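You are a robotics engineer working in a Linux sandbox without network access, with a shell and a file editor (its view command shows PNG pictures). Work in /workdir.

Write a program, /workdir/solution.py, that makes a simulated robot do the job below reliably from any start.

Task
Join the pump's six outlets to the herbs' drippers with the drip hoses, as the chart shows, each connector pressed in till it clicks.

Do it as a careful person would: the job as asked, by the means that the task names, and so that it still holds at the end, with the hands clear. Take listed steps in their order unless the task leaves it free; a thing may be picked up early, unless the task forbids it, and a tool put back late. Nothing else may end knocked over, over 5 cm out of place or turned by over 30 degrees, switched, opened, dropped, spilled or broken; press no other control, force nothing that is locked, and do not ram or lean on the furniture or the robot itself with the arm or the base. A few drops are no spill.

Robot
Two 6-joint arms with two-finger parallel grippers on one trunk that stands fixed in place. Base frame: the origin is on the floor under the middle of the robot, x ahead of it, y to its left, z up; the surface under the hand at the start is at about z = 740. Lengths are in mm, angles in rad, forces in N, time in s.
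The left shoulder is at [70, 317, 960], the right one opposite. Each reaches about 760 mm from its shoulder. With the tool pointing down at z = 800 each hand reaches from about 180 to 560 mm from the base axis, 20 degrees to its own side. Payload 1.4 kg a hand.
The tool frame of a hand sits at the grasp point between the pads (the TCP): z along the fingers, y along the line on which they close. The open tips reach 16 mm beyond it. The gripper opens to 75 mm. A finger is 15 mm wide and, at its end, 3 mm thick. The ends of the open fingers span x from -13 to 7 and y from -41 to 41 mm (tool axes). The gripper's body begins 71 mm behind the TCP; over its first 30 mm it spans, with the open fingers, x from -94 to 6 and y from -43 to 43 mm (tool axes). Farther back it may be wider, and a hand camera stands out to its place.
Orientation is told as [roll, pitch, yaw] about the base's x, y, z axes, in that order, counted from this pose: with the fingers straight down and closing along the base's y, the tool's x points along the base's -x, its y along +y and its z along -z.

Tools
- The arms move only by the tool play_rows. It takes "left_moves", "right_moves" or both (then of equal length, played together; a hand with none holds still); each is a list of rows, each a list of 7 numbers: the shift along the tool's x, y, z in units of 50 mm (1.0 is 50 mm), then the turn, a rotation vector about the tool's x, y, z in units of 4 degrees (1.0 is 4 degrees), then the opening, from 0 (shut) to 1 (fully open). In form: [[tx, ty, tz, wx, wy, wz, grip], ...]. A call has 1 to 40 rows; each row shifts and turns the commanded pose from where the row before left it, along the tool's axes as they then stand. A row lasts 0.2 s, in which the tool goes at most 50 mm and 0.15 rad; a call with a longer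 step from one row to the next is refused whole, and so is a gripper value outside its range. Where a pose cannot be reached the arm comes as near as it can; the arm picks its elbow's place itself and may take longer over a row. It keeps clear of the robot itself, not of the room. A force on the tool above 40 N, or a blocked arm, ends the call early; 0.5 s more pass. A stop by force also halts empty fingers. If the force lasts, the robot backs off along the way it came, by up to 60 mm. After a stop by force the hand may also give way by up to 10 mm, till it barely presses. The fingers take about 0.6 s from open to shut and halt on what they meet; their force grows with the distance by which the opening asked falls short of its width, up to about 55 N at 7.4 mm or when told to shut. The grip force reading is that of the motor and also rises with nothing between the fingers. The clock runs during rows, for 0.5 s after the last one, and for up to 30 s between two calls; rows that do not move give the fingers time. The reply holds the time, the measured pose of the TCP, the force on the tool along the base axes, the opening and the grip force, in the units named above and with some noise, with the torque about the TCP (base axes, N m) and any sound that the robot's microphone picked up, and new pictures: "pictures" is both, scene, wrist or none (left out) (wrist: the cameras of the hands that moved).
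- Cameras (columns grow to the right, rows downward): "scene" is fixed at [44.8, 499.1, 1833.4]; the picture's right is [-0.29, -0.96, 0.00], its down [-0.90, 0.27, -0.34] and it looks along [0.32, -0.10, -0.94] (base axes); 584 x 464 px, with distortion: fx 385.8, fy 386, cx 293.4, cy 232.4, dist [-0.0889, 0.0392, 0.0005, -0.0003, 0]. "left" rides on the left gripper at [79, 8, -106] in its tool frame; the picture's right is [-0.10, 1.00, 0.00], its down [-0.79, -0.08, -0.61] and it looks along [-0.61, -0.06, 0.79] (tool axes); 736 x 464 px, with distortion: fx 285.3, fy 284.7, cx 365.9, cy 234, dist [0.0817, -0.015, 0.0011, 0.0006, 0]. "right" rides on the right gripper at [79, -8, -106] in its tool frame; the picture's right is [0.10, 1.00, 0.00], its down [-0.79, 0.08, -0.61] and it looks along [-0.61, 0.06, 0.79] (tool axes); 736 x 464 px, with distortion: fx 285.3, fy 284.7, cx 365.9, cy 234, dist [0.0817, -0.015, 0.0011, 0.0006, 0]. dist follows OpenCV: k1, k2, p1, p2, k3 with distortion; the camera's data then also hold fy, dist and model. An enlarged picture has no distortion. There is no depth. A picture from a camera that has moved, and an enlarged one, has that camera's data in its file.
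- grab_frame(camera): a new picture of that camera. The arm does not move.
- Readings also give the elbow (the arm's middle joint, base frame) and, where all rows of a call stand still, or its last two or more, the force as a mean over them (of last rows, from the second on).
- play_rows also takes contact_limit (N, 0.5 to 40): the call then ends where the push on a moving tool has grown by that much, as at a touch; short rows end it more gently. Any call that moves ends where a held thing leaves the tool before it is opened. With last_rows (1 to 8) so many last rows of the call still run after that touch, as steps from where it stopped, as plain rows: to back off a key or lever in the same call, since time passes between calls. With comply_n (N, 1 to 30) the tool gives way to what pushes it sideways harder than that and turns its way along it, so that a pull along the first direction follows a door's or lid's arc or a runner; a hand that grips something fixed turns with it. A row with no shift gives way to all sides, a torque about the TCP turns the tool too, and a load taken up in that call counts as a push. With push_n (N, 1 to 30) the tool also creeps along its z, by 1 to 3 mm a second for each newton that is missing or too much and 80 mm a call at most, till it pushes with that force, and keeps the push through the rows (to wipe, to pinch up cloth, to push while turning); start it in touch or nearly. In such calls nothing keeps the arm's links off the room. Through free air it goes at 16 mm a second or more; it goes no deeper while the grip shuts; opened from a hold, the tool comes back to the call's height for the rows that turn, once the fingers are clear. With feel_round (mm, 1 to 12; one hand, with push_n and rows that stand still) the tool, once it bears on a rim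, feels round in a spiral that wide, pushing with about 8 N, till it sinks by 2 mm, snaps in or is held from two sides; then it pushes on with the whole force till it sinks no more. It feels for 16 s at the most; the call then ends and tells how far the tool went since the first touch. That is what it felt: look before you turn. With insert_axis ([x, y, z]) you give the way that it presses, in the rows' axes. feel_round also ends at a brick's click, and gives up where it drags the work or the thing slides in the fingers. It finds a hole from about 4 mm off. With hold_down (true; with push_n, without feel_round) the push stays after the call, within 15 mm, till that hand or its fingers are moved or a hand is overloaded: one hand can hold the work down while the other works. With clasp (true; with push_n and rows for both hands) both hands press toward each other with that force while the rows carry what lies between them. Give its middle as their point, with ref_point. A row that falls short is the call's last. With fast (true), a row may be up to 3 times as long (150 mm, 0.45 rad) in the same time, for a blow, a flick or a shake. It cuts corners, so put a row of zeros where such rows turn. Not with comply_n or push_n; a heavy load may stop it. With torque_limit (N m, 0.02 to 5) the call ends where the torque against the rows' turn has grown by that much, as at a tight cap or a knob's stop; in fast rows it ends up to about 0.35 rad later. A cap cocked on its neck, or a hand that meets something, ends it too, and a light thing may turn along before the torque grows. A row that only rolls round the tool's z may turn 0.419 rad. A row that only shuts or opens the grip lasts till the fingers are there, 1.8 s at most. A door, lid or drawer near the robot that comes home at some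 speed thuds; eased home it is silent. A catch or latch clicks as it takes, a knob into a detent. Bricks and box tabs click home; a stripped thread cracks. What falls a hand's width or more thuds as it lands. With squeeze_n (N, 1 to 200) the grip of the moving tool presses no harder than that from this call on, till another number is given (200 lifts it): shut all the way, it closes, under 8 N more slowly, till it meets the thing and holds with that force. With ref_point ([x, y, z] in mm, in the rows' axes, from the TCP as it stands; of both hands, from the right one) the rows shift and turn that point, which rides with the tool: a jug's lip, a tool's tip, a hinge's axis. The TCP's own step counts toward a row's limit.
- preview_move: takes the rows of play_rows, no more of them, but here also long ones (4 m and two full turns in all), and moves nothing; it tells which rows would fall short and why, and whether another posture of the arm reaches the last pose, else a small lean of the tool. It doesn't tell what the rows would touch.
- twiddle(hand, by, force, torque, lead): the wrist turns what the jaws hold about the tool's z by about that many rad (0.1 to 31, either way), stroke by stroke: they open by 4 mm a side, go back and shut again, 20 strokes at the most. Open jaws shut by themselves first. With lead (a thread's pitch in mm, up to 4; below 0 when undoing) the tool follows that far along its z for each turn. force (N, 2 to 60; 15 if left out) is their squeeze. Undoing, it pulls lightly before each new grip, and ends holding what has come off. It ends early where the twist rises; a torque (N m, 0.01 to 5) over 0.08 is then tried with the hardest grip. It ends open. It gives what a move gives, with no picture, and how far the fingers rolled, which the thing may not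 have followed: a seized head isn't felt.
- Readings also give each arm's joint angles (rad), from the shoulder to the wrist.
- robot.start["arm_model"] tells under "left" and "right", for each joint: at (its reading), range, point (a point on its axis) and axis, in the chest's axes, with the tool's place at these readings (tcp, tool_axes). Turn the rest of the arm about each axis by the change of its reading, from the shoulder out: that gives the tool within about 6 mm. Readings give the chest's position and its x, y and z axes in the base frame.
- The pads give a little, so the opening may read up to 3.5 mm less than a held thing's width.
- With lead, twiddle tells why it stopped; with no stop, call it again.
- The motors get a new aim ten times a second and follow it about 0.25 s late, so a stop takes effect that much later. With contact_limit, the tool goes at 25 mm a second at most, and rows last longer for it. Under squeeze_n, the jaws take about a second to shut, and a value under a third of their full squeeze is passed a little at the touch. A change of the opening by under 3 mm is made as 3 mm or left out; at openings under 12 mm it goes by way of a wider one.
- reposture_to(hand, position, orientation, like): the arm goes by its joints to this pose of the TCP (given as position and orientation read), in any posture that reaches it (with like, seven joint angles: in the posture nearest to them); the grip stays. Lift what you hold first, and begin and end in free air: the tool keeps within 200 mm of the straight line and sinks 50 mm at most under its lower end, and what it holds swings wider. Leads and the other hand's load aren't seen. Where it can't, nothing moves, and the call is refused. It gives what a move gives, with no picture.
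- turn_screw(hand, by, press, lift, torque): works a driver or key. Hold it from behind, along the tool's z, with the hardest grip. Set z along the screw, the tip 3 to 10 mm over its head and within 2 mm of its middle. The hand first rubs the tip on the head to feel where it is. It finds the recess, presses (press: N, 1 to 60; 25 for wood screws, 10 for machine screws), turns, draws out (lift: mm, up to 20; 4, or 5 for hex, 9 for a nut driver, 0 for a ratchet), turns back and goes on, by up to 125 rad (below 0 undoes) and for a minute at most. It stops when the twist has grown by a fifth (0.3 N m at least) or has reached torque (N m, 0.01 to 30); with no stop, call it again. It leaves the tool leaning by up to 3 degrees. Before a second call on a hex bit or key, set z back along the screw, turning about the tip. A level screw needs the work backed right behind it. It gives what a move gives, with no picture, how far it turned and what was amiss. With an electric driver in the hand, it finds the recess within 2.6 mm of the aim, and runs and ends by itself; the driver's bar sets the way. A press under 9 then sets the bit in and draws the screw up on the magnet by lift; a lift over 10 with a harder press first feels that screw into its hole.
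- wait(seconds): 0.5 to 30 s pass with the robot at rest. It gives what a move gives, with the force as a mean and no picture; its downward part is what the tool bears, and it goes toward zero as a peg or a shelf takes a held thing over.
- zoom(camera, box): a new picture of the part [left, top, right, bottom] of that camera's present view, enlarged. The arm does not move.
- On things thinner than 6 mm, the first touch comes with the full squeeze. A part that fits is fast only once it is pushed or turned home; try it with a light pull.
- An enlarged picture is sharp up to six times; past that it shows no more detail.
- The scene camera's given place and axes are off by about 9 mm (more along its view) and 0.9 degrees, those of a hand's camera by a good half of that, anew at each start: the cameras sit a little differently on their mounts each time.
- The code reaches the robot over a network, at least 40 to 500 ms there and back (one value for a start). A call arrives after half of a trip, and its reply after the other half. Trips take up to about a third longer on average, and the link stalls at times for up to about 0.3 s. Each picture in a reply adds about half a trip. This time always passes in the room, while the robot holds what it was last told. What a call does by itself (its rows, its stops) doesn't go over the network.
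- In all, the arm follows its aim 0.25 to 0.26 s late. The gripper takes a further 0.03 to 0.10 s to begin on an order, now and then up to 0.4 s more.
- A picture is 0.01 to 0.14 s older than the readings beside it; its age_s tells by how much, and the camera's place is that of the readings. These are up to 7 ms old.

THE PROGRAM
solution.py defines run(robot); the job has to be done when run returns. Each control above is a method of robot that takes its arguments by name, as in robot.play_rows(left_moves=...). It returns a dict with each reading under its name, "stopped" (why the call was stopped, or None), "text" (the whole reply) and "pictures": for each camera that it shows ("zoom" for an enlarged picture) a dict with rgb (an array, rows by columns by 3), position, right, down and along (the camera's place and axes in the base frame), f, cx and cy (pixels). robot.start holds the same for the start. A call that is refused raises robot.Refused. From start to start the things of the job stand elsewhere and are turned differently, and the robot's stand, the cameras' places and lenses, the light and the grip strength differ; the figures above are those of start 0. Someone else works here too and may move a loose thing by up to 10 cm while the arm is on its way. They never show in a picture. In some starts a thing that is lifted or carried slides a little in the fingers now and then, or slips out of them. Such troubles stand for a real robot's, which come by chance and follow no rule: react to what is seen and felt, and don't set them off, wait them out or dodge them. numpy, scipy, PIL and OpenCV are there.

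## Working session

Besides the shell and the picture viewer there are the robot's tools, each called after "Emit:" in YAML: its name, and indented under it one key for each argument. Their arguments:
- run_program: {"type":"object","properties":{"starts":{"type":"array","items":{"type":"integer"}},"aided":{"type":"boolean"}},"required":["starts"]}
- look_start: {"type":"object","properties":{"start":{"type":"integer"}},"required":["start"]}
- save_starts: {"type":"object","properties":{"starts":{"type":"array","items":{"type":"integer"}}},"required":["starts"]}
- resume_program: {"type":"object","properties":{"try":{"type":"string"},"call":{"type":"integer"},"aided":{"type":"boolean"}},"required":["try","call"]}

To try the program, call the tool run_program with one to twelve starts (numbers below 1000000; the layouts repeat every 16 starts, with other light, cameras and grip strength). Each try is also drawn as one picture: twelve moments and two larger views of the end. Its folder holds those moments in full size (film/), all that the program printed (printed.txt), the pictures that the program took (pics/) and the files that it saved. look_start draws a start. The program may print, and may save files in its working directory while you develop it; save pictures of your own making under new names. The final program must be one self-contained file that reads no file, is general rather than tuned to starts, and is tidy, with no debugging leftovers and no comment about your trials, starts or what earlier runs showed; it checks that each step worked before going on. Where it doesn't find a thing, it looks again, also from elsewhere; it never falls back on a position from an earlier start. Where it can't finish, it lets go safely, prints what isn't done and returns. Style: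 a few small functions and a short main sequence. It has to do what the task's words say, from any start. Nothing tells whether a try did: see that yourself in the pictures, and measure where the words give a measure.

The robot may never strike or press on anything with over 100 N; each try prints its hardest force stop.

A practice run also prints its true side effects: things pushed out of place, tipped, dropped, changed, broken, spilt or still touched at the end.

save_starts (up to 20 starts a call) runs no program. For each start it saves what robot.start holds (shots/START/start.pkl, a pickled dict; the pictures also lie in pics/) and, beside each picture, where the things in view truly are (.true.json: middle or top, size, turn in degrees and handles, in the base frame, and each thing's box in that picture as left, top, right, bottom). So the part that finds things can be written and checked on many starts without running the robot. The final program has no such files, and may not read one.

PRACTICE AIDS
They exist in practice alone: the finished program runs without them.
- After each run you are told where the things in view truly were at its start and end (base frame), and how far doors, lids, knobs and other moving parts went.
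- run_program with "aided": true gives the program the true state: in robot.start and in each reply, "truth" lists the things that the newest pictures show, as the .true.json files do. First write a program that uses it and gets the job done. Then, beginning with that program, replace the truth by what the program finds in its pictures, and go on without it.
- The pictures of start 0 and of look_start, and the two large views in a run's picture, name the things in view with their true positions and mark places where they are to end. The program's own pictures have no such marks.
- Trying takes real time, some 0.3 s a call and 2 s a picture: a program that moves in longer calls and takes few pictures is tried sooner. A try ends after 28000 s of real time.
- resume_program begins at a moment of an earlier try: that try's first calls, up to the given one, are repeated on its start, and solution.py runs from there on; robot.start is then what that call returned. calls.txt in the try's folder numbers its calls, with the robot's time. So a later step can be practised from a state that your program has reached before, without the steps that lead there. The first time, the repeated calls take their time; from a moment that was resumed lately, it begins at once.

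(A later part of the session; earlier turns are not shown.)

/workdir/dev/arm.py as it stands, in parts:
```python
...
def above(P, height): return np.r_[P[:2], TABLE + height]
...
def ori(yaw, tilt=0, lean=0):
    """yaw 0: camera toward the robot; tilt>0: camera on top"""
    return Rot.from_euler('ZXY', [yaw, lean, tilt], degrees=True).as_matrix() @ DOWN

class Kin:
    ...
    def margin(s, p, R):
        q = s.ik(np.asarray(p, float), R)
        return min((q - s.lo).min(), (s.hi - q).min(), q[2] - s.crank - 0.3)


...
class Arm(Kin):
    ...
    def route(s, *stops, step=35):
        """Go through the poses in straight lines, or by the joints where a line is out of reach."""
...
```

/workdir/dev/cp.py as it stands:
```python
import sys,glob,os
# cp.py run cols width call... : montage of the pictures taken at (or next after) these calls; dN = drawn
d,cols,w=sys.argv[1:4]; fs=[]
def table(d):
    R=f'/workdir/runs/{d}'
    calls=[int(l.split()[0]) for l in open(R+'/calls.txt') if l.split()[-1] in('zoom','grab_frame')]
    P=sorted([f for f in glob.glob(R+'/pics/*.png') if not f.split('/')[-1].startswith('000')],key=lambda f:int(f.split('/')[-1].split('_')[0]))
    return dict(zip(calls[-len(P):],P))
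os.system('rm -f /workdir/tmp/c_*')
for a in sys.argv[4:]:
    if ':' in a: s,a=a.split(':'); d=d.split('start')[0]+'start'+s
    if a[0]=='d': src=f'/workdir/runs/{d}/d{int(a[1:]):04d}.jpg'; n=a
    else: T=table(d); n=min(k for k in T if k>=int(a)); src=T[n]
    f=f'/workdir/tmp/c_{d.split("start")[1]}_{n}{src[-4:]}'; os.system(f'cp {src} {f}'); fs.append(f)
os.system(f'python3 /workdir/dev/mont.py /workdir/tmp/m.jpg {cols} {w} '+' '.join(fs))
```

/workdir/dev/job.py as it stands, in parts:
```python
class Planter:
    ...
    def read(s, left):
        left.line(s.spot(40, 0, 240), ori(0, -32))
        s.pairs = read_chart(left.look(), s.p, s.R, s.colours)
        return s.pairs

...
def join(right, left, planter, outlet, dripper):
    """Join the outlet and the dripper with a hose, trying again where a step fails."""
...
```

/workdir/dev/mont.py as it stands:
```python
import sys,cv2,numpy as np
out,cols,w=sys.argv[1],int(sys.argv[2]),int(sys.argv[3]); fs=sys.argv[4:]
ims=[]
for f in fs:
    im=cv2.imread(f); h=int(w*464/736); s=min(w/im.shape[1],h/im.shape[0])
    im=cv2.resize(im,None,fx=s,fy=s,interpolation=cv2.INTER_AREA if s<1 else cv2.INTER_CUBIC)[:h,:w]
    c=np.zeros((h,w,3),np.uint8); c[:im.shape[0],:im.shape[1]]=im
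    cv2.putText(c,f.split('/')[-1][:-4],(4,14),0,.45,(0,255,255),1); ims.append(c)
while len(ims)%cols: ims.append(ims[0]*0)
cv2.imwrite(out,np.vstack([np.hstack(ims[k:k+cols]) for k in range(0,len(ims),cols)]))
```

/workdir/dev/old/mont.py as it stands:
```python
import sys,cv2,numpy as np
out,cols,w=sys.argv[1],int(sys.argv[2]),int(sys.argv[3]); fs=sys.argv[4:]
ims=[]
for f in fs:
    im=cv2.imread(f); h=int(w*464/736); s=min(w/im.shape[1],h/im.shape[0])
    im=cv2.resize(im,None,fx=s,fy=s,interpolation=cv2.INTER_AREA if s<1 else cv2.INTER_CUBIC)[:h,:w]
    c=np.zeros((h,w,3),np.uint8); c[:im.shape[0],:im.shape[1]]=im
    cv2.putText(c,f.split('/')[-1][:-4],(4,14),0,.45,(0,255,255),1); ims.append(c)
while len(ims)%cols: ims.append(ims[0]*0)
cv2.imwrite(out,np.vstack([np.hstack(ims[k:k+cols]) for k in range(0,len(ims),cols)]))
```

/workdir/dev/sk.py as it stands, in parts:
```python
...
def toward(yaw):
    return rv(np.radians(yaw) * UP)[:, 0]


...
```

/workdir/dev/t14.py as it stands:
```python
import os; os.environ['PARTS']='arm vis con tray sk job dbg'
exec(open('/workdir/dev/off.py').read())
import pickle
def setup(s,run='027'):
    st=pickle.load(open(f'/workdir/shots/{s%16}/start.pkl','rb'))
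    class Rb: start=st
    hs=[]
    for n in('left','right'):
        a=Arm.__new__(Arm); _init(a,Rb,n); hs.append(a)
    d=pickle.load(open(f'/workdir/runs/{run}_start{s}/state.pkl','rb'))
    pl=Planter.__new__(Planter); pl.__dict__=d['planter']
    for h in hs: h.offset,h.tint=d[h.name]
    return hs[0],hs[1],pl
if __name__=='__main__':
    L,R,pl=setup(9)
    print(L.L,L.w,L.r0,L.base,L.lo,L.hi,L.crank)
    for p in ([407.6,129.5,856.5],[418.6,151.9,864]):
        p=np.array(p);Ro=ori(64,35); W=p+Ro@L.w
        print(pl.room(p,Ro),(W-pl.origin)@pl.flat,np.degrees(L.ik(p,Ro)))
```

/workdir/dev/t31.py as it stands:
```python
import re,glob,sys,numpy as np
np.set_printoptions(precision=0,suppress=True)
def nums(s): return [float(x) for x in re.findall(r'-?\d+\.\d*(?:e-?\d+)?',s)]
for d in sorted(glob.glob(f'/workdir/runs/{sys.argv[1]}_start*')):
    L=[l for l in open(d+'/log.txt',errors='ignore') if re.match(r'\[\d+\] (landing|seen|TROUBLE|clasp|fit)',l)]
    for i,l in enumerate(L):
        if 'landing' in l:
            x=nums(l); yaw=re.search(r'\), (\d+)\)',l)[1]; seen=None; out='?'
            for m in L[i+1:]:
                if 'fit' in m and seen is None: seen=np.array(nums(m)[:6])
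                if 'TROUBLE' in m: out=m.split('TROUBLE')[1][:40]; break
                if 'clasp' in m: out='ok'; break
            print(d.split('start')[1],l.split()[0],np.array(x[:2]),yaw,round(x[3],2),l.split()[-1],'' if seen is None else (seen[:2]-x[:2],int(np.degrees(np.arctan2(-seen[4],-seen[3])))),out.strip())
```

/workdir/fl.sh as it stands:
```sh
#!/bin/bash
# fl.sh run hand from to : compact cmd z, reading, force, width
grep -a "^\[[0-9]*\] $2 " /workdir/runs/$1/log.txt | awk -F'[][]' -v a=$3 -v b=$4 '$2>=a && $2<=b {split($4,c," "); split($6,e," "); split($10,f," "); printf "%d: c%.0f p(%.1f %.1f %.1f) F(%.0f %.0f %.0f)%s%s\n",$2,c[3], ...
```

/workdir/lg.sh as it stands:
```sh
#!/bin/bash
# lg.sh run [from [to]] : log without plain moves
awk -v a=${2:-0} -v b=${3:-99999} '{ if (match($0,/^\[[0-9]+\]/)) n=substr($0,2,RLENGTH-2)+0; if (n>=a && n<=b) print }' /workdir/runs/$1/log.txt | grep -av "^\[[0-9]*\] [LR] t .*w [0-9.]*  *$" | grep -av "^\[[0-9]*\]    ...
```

```bash
cd /workdir && ./fl.sh 042_start47 L 258 300; for s in 32 33 36 37 38 39 40 42 43 44 46 47; do echo -n "$s: "; grep -a -B1 "landing" runs/042_start$s/log.txt | grep -a truth | python3 -c "
import sys,re
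for l in sys.stdin:
    t=eval(l.split('truth')[1]); A=[c for c,_ in t if c[2]>1000]
    B=[(c,k) for c,k in t if c[2]<1000 and A and abs(c[1]-A[0][1])<110 and k>3]
    print(A[0][2]-740 if A else None, [(int(c[0]-A[0][0]),int(c[1]-A[0][1]),int(c[2]-740),k) for c,k in B],end=' | ')
print()"; done; cat > dev/t35.py <<'E'
import sys; sys.argv=sys.argv[:1]
exec(open('/workdir/dev/t15.py').read())
left,right,planter=setup(47,'042')
print(left.lo,left.hi)
for spot in ([330,-100,0],[330,-165,0],[350,-205,0]):
  for o in ((0,-30),(0,-45),(-20,-45),(-50,-18),(-50,-35),(-50,-50),(55,35),(55,55),(75,55)):
    print(spot,o,np.array([left.margin(above(np.array(spot),h),ori(*o)) for h in (195,280,300,330,360)]))
E
python3 dev/t35.py
```

```text
259: c968 p(308.7 -56.4 968.1) F(-0 0 0) w 12.7 	263: c1070 p(307.2 -57.1 1070.6) F(-2 1 -2) w 12.7 	264: c1070 p(329.4 -17.8 1069.9) F(2 -0 1) w 12.7 
266: c1024 p(323.2 -87.6 1023.6) F(-4 4 -2) w 12.7 	267: c870 p(322.5 -122.5 871.6) F(-1 1 -0) w 12.7 	268: c860 p(356.2 -128.1 859.8) F(-4 3 0) w 12.7 
269: c845 p(400.6 -68.2 843.5) F(-4 2 0) w 12.7 	271: c855 p(414.7 -46.4 853.9) F(4 -2 -0) w 12.7 	273: c865 p(429.4 -26.4 863.7) F(-4 2 -0) w 12.7 
280: c1070 p(427.4 -25.2 1069.0) F(1 1 -0) w 12.7 	281: c1070 p(328.0 -15.6 1067.8) F(3 -1 1) w 12.7 	283: c944 p(324.6 -169.6 943.9) F(3 -4 0) w 12.7 
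284: c860 p(356.9 -128.0 859.5) F(-2 1 1) w 12.7 	285: c845 p(400.1 -66.4 844.6) F(-3 2 -0) w 12.7 	287: c855 p(413.9 -45.8 854.7) F(-6 3 -0) w 12.7 
289: c865 p(428.6 -26.6 865.8) F(-4 1 0) w 12.7 	296: c1070 p(429.0 -25.0 1068.8) F(-4 2 -2) w 12.7 	297: c1070 p(331.9 -15.7 1074.0) F(2 -1 2) w 12.7 
299: c873 p(337.3 -101.8 872.9) F(-4 4 -0) w 12.7 	300: c860 p(370.4 -109.6 860.1) F(0 -1 -0) w 12.7 	
32: 322.0 [(14, 63, 64, 10)] | None [] | None [] | 320.0 [(27, 41, 62, 35)] | 325.0 [(-27, 14, 59, 44)] | 322.0 [(30, 61, 64, 8)] | 320.0 [(1, 72, 64, 10)] | 321.0 [(30, 63, 62, 11)] | 
33: 317.0 [(12, 99, 60, 4)] | 319.0 [(47, 52, 56, 22)] | None [] | 320.0 [(53, 60, 53, 10)] | 318.0 [(50, 88, 56, 9)] | 320.0 [(54, 58, 125, 20)] | 
36: 314.0 [(29, 66, 49, 5)] | 314.0 [(37, 55, 51, 7)] | None [] | 312.0 [(35, 46, 59, 11)] | 315.0 [(37, 57, 53, 11)] | 314.0 [(45, 37, 63, 15)] | 
37: 317.0 [(44, 51, 52, 9)] | 317.0 [(37, 42, 59, 27)] | 319.0 [(21, 59, 52, 8)] | 318.0 [(49, 46, 54, 12)] | None [] | None [] | None [] | None [] | None [] | None [] | None [] | None [] | None [] | None [] | None [] | None [] | None [] | 
38: 318.0 [(5, 65, 64, 8)] | None [] | 319.0 [(49, 21, 93, 16)] | 322.0 [(31, 55, 66, 14)] | 322.0 [(31, 53, 68, 9)] | 320.0 [(36, 54, 64, 8)] | 
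39: 320.0 [(39, 50, 62, 25)] | 319.0 [(41, 44, 64, 26)] | None [] | 321.0 [(6, 61, 65, 10)] | 320.0 [(13, 59, 63, 8)] | 320.0 [(15, 66, 60, 13)] | 
40: 317.0 [(39, 55, 54, 7)] | 318.0 [(42, 45, 64, 8)] | None [] | 319.0 [(32, 45, 65, 10)] | 319.0 [(35, 55, 56, 12)] | 319.0 [(32, 47, 66, 10)] | 
42: 318.0 [(23, 65, 54, 7)] | 320.0 [(35, 50, 56, 27)] | None [] | None [] | 318.0 [(47, 49, 53, 11)] | 320.0 [(46, 51, 52, 8)] | 
43: 318.0 [(19, 63, 55, 8)] | 318.0 [] | 320.0 [(42, 53, 58, 9)] | 318.0 [(8, 64, 55, 8)] | 320.0 [(15, 64, 56, 8)] | 320.0 [(48, 35, 87, 14)] | 320.0 [(53, -2, 67, 14)] | 
44: 321.0 [] | 323.0 [] | None [] | 321.0 [] | 320.0 [(20, 71, 58, 7)] | 320.0 [(33, 82, 56, 4)] | 
46: 321.0 [(29, 67, 56, 5)] | 324.0 [(18, 75, 62, 4)] | None [] | 324.0 [(27, 73, 61, 7)] | 322.0 [(59, 56, 54, 11)] | 323.0 [(28, 67, 62, 8)] | 
47: 316.0 [(16, 57, 58, 10)] | 314.0 [(56, 39, 49, 9)] | 315.0 [(8, 68, 53, 9)] | 311.0 [(58, 49, 45, 5)] | 318.0 [(84, 45, 54, 11)] | 315.0 [(33, 44, 71, 48)] | None [] | 312.0 [(33, 57, 49, 10)] | 316.0 [(4, 69, 57, 9)] | 312.0 [(59, 53, 48, 6)] | 311.0 [(-26, -1, 39, 11)] | 311.0 [(29, 10, 33, 7)] | 311.0 [(-65, 22, 56, 25)] | 315.0 [(-25, -3, 53, 10)] | 312.0 [(29, 0, 47, 7)] | 314.0 [(-60, 26, 69, 28)] | 316.0 [(-15, -38, 104, 13)] | 316.0 [(45, -24, 104, 21)] | 
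[-2.58 -1.54  0.03 -1.54  0.03 -2.06] [3.02 2.06 3.05 1.54 3.11 2.06]
[330, -100, 0] (0, -30) [ 0.45 -0.09 -0.3  -0.3  -0.3 ]
[330, -100, 0] (0, -45) [ 0.72  0.37  0.27  0.01 -0.3 ]
[330, -100, 0] (-20, -45) [1.03 0.74 0.65 0.51 0.27]
[330, -100, 0] (-50, -18) [ 0.43 -0.3  -0.3  -0.3  -0.3 ]
[330, -100, 0] (-50, -35) [ 0.98  0.64  0.54  0.33 -0.03]
[330, -100, 0] (-50, -50) [1.15 1.1  1.02 0.88 0.73]
[330, -100, 0] (55, 35) [ 0.38  0.06 -0.05 -0.33 -0.38]
[330, -100, 0] (55, 55) [ 0.45  0.25  0.17  0.04 -0.14]
[330, -100, 0] (75, 55) [-0.15 -0.15 -0.15 -0.15 -0.15]
[330, -165, 0] (0, -30) [-0.3 -0.3 -0.3 -0.3 -0.3]
[330, -165, 0] (0, -45) [ 0.29 -0.3  -0.3  -0.3  -0.3 ]
[330, -165, 0] (-20, -45) [ 0.71  0.3   0.14 -0.3  -0.3 ]
[330, -165, 0] (-50, -18) [-0.3 -0.3 -0.3 -0.3 -0.3]
[330, -165, 0] (-50, -35) [ 0.63  0.14 -0.18 -0.3  -0.3 ]
[330, -165, 0] (-50, -50) [1.07 0.79 0.7  0.54 0.33]
[330, -165, 0] (55, 35) [ 0.26 -0.3  -0.3  -0.3  -0.3 ]
[330, -165, 0] (55, 55) [ 0.26  0.25  0.11 -0.3  -0.3 ]
[330, -165, 0] (75, 55) [-0.29 -0.29 -0.29 -0.29 -0.29]
[350, -205, 0] (0, -30) [-0.3 -0.3 -0.3 -0.3 -0.3]
[350, -205, 0] (0, -45) [-0.3 -0.3 -0.3 -0.3 -0.3]
[350, -205, 0] (-20, -45) [ 0.3 -0.3 -0.3 -0.3 -0.3]
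[350, -205, 0] (-50, -18) [-0.3 -0.3 -0.3 -0.3 -0.3]
[350, -205, 0] (-50, -35) [ 0.16 -0.3  -0.3  -0.3  -0.3 ]
[350, -205, 0] (-50, -50) [ 0.8   0.47  0.35  0.09 -0.3 ]
[350, -205, 0] (55, 35) [-0.3 -0.3 -0.3 -0.3 -0.3]
[350, -205, 0] (55, 55) [ 0.04 -0.3  -0.3  -0.3  -0.3 ]
[350, -205, 0] (75, 55) [-0.33 -0.33 -0.33 -0.33 -0.33]
```

```bash
cd /workdir && grep -a "^\[26[4-9]\] L\|^\[28[1-5]\] L" runs/042_start47/log.txt | cut -c1-120; grep -a "landing" runs/042_start47/log.txt | head -3; python3 dev/t31.py 042 | sed 's/array//g; s/the second end.*/NOT FREE/; s/  */ /g' | paste - - | column -t -s$'\t' | cut -c1-190; cat > dev/t36.py <<'E'
import sys; sys.argv=sys.argv[:1]
exec(open('/workdir/dev/t15.py').read())
left,right,planter=setup(47,'042')
def play(plans):
    for k,(p,R) in enumerate(plans[left]):
        if k%5==0: print(k,p.round(),'z',R[:,2].round(2),'x',R[:,0].round(2),round(left.margin(p,R),2))
spot=np.array([330,-165,740.]);yaw=55
left.p,left.R=np.array([330,-15,1070.]),ori(66,32)
left.route((above(spot, 300), ori(0, -30)), (above(spot, 195), ori(yaw, 35)),(above(spot + 45 * toward(yaw), 120), ori(yaw, 35)),step=15)
E
python3 dev/t36.py
```

```text
[264] L t 479.8 2 cmd [ 330.   -15.1 1070. ] err [-0.6 -2.7 -0.1] [ 0.4 -0.2  0.1] F [ 1.7 -0.1  1. ] w 12.7  
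[266] L t 490.0 40 cmd [ 323.6  -86.1 1023.8] err [-0.4 -1.5 -0.2] [-0.2  0.3  0.2] F [-4.1  4.2 -2.4] w 12.7  
[267] L t 499.0 40 cmd [ 322.3 -123.   870.5] err [0.2 0.5 1.1] [ 0.  -0.5 -0.1] F [-1.2  1.2 -0.5] w 12.7  
[268] L t 504.4 22 cmd [ 355.8 -128.3  860. ] err [ 0.4  0.2 -0.2] [ 0.4 -0.5 -0.2] F [-3.9  2.7  0.1] w 12.7  
[269] L t 506.6 6 cmd [398.8 -66.8 845. ] err [ 1.8 -1.4 -1.5] [ 0.1 -0.5  0. ] F [-3.8  1.7  0. ] w 12.7  
[281] L t 526.2 3 cmd [ 330.   -15.1 1070. ] err [-2.  -0.5 -2.2] [-0.   0.2 -0.1] F [ 2.6 -1.1  1.4] w 12.7  
[283] L t 536.3 40 cmd [ 323.2 -170.1  944.1] err [ 1.4  0.5 -0.2] [ 0.3 -0.1 -0.1] F [ 2.7 -3.9  0.3] w 12.7  
[284] L t 540.4 15 cmd [ 355.8 -128.3  860. ] err [ 1.1  0.3 -0.5] [ 0.3 -0.1 -0. ] F [-1.8  1.   0.6] w 12.7  
[285] L t 542.5 6 cmd [398.8 -66.8 845. ] err [ 1.3  0.4 -0.4] [ 0.2 -0.2  0.1] F [-2.7  2.1 -0.5] w 12.7  
[116] landing (array([ 330.  , -165.13,  740.  ]), 55) 0.33268699540118823 True
[136] landing (array([ 345.  , -165.13,  740.  ]), 55) 0.3426922897262091 True
[265] landing (array([ 330.  , -165.13,  740.  ]), 55) 0.3349684010381525 False
0 [ 330.  -27. 1068.] z [-0.17 -0.44 -0.88] x [-0.44 -0.77  0.47] 0.06
5 [ 330.  -84. 1056.] z [ 0.14 -0.27 -0.95] x [-0.79 -0.61  0.05] 0.07
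10 [ 330. -142. 1045.] z [ 0.49 -0.2  -0.85] x [-0.86 -0.29 -0.42] 0.04
15 [ 330. -167. 1029.] z [ 0.56 -0.23 -0.8 ] x [-0.83 -0.18 -0.53] 0.09
20 [ 328. -170. 1006.] z [ 0.44 -0.25 -0.86] x [-0.89 -0.25 -0.38] 0.12
25 [ 326. -172.  985.] z [ 0.31 -0.27 -0.91] x [-0.92 -0.34 -0.21] 0.15
30 [ 324. -172.  968.] z [ 0.18 -0.3  -0.94] x [-0.91 -0.42 -0.04] 0.18
35 [ 323. -172.  955.] z [ 0.04 -0.33 -0.94] x [-0.86 -0.5   0.14] 0.21
40 [ 323. -170.  946.] z [-0.09 -0.37 -0.92] x [-0.77 -0.57  0.3 ] 0.24
45 [ 325. -168.  939.] z [-0.22 -0.42 -0.88] x [-0.63 -0.63  0.45] 0.27
50 [ 330. -165.  935.] z [-0.33 -0.47 -0.82] x [-0.47 -0.67  0.57] 0.26
55 [ 352. -134.  872.] z [-0.33 -0.47 -0.82] x [-0.47 -0.67  0.57] 0.35bash: column: command not found
```

```bash
cd /workdir && cat > dev/t31.py <<'E'
import re,glob,sys,numpy as np
def nums(s): return [float(x) for x in re.findall(r'-?\d+\.\d*(?:e-?\d+)?',s)]
res={'True':[],'False':[]}
for d in sorted(glob.glob(f'/workdir/runs/{sys.argv[1]}_start*')):
    L=[l for l in open(d+'/log.txt',errors='ignore') if re.match(r'\[\d+\] (landing|seen|TROUBLE|clasp|fit)',l)]
    for i,l in enumerate(L):
        if 'landing' in l:
            x=nums(l); seen=None; out='?'
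            for m in L[i+1:]:
                if 'seen' in m and 'TROUBLE' not in m: seen=np.array(nums(m)[:6])
                if 'TROUBLE' in m: out='NO'; break
                if 'clasp' in m: out='ok' if 'pin' in m else 'waist'; break
            res[l.split()[-1]].append(f"{d.split('start')[1]}{l.split()[0]} {x[0]:.0f},{x[1]:.0f}"+('' if seen is None else f" ({seen[0]-x[0]:+.0f},{seen[1]-x[1]:+.0f}) {np.degrees(np.arctan2(-seen[4],-seen[3])):.0f}°")+' '+out)
for k,v in res.items():
    print(k)
    for i in range(0,len(v),4): print('   '+''.join(f'{a:42s}' for a in v[i:i+4]))
E
python3 dev/t31.py 042
```

```text
True
   32[96] 285,-157 (-5,+15) 84° ok           32[235] 330,-157 (-33,+5) 61° ok          32[440] 330,-157 (+72,-29) 90° ok         32[750] 345,-157 (-6,+36) 71° ok          
   33[112] 355,-238 (+5,+71) 79° ok          33[710] 355,-238 (+94,+2) 108° ok         36[110] 339,-143 (+15,+36) 72° ok         37[409] 350,-156 (+27,+44) 72° ok         
   37[879] 320,-156 NO                       37[911] 335,-156 NO                       37[981] 320,-156 NO                       37[1013] 335,-156 NO                      
   37[1100] 350,-156 (+65,+66) -22° NO       37[1202] 350,-156 (+59,+63) -19° NO       38[96] 345,-102 (-31,+15) 66° ok          38[376] 330,-102 (+12,-18) 56° ok         
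   39[395] 330,-139 (+5,+10) 70° ok          39[565] 330,-139 (+15,+19) 77° ok         39[793] 330,-139 (+13,+18) 74° ok         39[944] 330,-139 (+21,+20) 82° ok         
   40[257] 345,-140 (+66,-25) 74° ok         40[403] 330,-140 (+47,-32) 76° ok         42[133] 370,-203 (+37,+44) 85° ok         42[435] 325,-203 (-0,+24) 62° ok          
   42[619] 325,-203 (+98,-24) 83° ok         43[100] 331,-159 (-6,+16) 65° ok          43[225] 346,-159 (+15,+42) 72° ok         43[521] 301,-159 (+27,+65) 86° ok         
   43[666] 331,-159 (+3,+25) 69° ok          43[837] 331,-159 (+17,-17) 61° NO         44[116] 325,-210 (+36,+60) 71° ok         44[249] 325,-210 (+33,+61) 71° ok         
   44[581] 325,-210 (+36,+66) 70° ok         44[746] 325,-210 (+43,+89) 67° ok         44[911] 325,-210 (+38,+62) 71° ok         46[130] 348,-148 (+26,+41) 71° ok         
   46[263] 348,-148 (+33,+66) 68° ok         46[405] 333,-148 (+30,+64) 69° ok         46[566] 333,-148 (+42,+88) 70° ok         46[951] 333,-148 (+16,+27) 73° ok         
   47[116] 330,-165 (-40,+21) 50° NO         47[136] 345,-165 (-36,+20) 53° ok         47[282] 330,-165 (-72,+82) 28° NO         47[855] 330,-165 (+81,-36) 96° ok         
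   47[1011] 345,-165 (-33,+16) 59° ok        47[1205] 330,-165 (-99,+100) 15° NO       47[1328] 345,-165 (-25,+24) 84° NO        47[1470] 345,-165 (+27,-39) 73° ok        
False
   32[219] 330,-157 (-60,+65) 43° NO         32[424] 330,-157 (+56,+37) -148° NO       32[601] 345,-157 (-44,-17) 44° ok         32[898] 330,-157 (-21,-22) 47° ok         
   33[240] 355,-238 (-20,-16) 44° ok         33[368] 355,-238 (-5,-25) 64° ok          33[543] 355,-238 (-18,-18) 59° ok         33[894] 355,-238 (+24,+33) 70° ok         
   36[237] 324,-143 (-10,-7) 48° ok          36[366] 324,-123 (-2,-11) 39° ok          36[521] 324,-143 (+1,+4) 47° ok           36[671] 324,-143 (-12,-6) 42° ok          
   36[832] 324,-143 (-1,+2) 44° ok           37[120] 350,-156 (-13,+7) 43° ok          37[274] 335,-156 (-2,+4) 27° ok           37[566] 335,-136 (+15,-7) 52° ok          
   37[755] 350,-156 (-17,+6) 40° ok          37[895] 350,-156 NO                       37[997] 335,-156 NO                       37[1084] 320,-136 (+60,+66) -28° NO       
   37[1116] 320,-156 (+60,+66) -27° NO       37[1186] 320,-156 (+60,+56) -20° NO       37[1218] 335,-156 (+60,+60) -19° NO       38[225] 375,-102 (-13,-15) 31° ok         
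   38[547] 330,-102 (-20,-30) 41° ok         38[706] 330,-102 (-16,-34) 58° ok         38[910] 330,-102 (-19,-32) 48° ok         39[135] 345,-139 (+21,-45) 41° ok         
   39[273] 330,-139 (+14,-28) 33° ok         40[113] 330,-140 (-26,-25) 49° ok         40[563] 345,-140 (-31,-23) 47° ok         40[725] 330,-140 (-6,-16) 48° ok          
   40[889] 345,-140 (-29,-25) 47° ok         42[281] 325,-203 (+2,-11) 30° ok          42[418] 325,-203 (-28,+135) 33° NO        42[783] 325,-203 (-15,-11) 42° NO         
   43[353] 316,-159 (-7,-3) 45° ok           43[855] 331,-159 (+14,+72) 28° ok         44[405] 325,-210 (+80,+28) 60° ok         46[740] 333,-148 (+49,-33) 62° ok         
   47[265] 330,-165 (-20,+194) -33° NO       47[298] 345,-145 (-16,+202) -42° NO       47[409] 345,-165 (-0,-6) 6° ok            47[660] 345,-165 (-2,+11) 24° ok          
   47[994] 345,-165 (-40,+171) -4° NO        47[1188] 330,-165 (-73,+180) -29° NO      47[1221] 330,-165 (-63,+191) -33° NO      47[1311] 330,-165 (-53,+208) -42° NO      
   47[1345] 330,-165 (-40,+209) -56° NO      47[1453] 330,-165 (-34,+23) 39° NO        
```

```bash
cd /workdir && for x in "39 716 732 R" "47 1102 1118 L" "47 1360 1374 R"; do set -- $x; W=150 ./lg.sh 042_start$1 $2 $3; ./fl.sh 042_start$1 $4 $(($3-7)) $3; done; W=150 ./lg.sh 042_start43 840 848;  W=150 ./lg.sh 042_start47 1330 1337; python3 dev/cp.py 042_start39 3 500 720 725 47:1106 1111 1363 1367
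```

```text
[724] lying (([ 378.61, -122.29, 762.4 ]), ([ 0.24, -0.97, 0.02])) 0.0
[724] lying (([ 369.54, -112.68, 773.48]), ([ 0.72, -0.69, -0.02])) 0.13692112
[724] lying (([ 381.64, -113.19, 750.25]), ([ 0.67, -0.74, 0.01])) 0.23022637
[726] fit [ 375.94 -106.64 749.39] [ 0.67 -0.74 0.05] moved [ 6.4 6.04 -24.09] 0.59
[728] fit [ 374.61 -105.71 752.54] [ 0.68 -0.73 0.05] moved [-1.33 0.94 3.15] 0.53
[731] clasp waist (([39.34, 0.51, 6.87]), ([ 0.97, 0. , -0.22]))
[732] TROUBLE the right hand missed the waist of a connector advance>fetch>lift_any>pick_waist>clasp
725: c853 p(341.8 -86.8 853.4) F(-1 -1 -0) w 27.9 	727: c774 p(350.5 -78.7 775.3) F(-2 -2 1) w 27.9 	729: c768 p(348.9 -78.1 769.4) F(0 -0 1) w 16.0 
730: c765 p(348.8 -78.3 767.4) F(-1 -2 5) w 16.0 	731: c763 p(349.3 -78.0 766.2) F(-0 0 9) w 16.0 	732: c763 p(348.2 -78.4 763.8) F(-1 -0 3) w 0.0 
[1109] lying (([498.32, 785.65, 758.13]), ([0.03, 1. , 0.02])) 0.0
[1109] lying (([538.3 , 784.65, 759.94]), ([0.03, 1. , 0.01])) 0.0
[1111] fit [530.98 781.59 755.99] [0.03 1. 0.01] moved [-7.32 -3.06 -3.96] 0.88
[1113] fit [526.58 782.82 754.8 ] [0.03 1. 0.02] moved [-4.39 1.23 -1.19] 0.81
[1117] clasp waist (([ 6.59, 22.5 , 18.81]), ([-0.81, 0.11, 0.58]))
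[1118] TROUBLE the left hand missed the waist of a connector advance>fetch>lift_any>pick_waist>clasp
1112: c783 p(530.8 767.6 784.1) F(-5 -6 2) w 28.1 	1114: c772 p(535.5 769.1 782.6) F(-1 -3 7) w 27.6 	1115: c772 p(536.5 770.3 783.4) F(-3 -5 6) w 27.8 
1116: c766 p(537.3 773.7 783.0) F(-1 -3 5) w 27.6 	1117: c760 p(536.6 773.9 781.7) F(2 -0 7) w 27.6 	1118: c760 p(523.1 769.9 766.5) F(-1 -2 2) w 0.0 
[1364] lying (([ 344.95, -147.09, 750.89]), ([-0.86, 0.51, -0.07])) 0.0
[1366] fit [ 352.87 -124.59 744.55] [-0.81 0.55 -0.22] moved [ 7.92 22.51 -6.35] 0.88
[1368] fit [ 351.3 -117.13 742.17] [-0.81 0.55 -0.22] moved [-1.57 7.46 -2.38] 0.93
[1373] clasp waist (([38.23, -1. , 9.29]), ([ 1. , -0. , 0.05]))
[1374] TROUBLE the right hand missed the waist of a connector advance>fetch>lift_any>pick_waist>clasp
1367: c780 p(384.3 -141.6 779.6) F(-0 -1 0) w 28.1 	1369: c768 p(382.5 -136.7 769.2) F(0 -0 1) w 16.1 	1370: c765 p(381.3 -136.6 766.2) F(0 0 1) w 16.1 
1371: c762 p(381.4 -136.3 763.7) F(0 -0 1) w 16.1 	1372: c760 p(381.8 -137.3 760.0) F(1 0 0) w 16.1 	1373: c757 p(381.6 -136.7 757.9) F(1 -0 2) w 16.1 
1374: c757 p(381.5 -136.6 757.7) F(0 -1 0) w 0.0 		
[842] seen (([ 347.77, -176.06, 752.78]), ([-0.48, -0.87, -0.11])) 0.0012158008 []
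[844] fit [ 352.52 -173.93 740.85] [-0.45 -0.8 -0.39] moved [ 4.74 2.12 -11.93] 0.92
[846] fit [ 354.41 -172.41 740.14] [-0.45 -0.8 -0.4 ] moved [ 1.89 1.52 -0.71] 0.96
[847] TROUBLE the second end does not lie free advance>take_second_end
[1332] seen (([ 320.16, -141.18, 745.49]), ([-0.11, -0.99, -0.09])) 0.008474523 []
[1334] fit [ 338.2 -139.55 733.88] [-0.01 -0.9 -0.44] moved [ 18.04 1.62 -11.61] 0.91
[1336] fit [ 343.23 -134.83 735.53] [-0.01 -0.9 -0.43] moved [5.03 4.73 1.65] 0.96
[1337] TROUBLE the second end does not lie free advance>take_second_end
```

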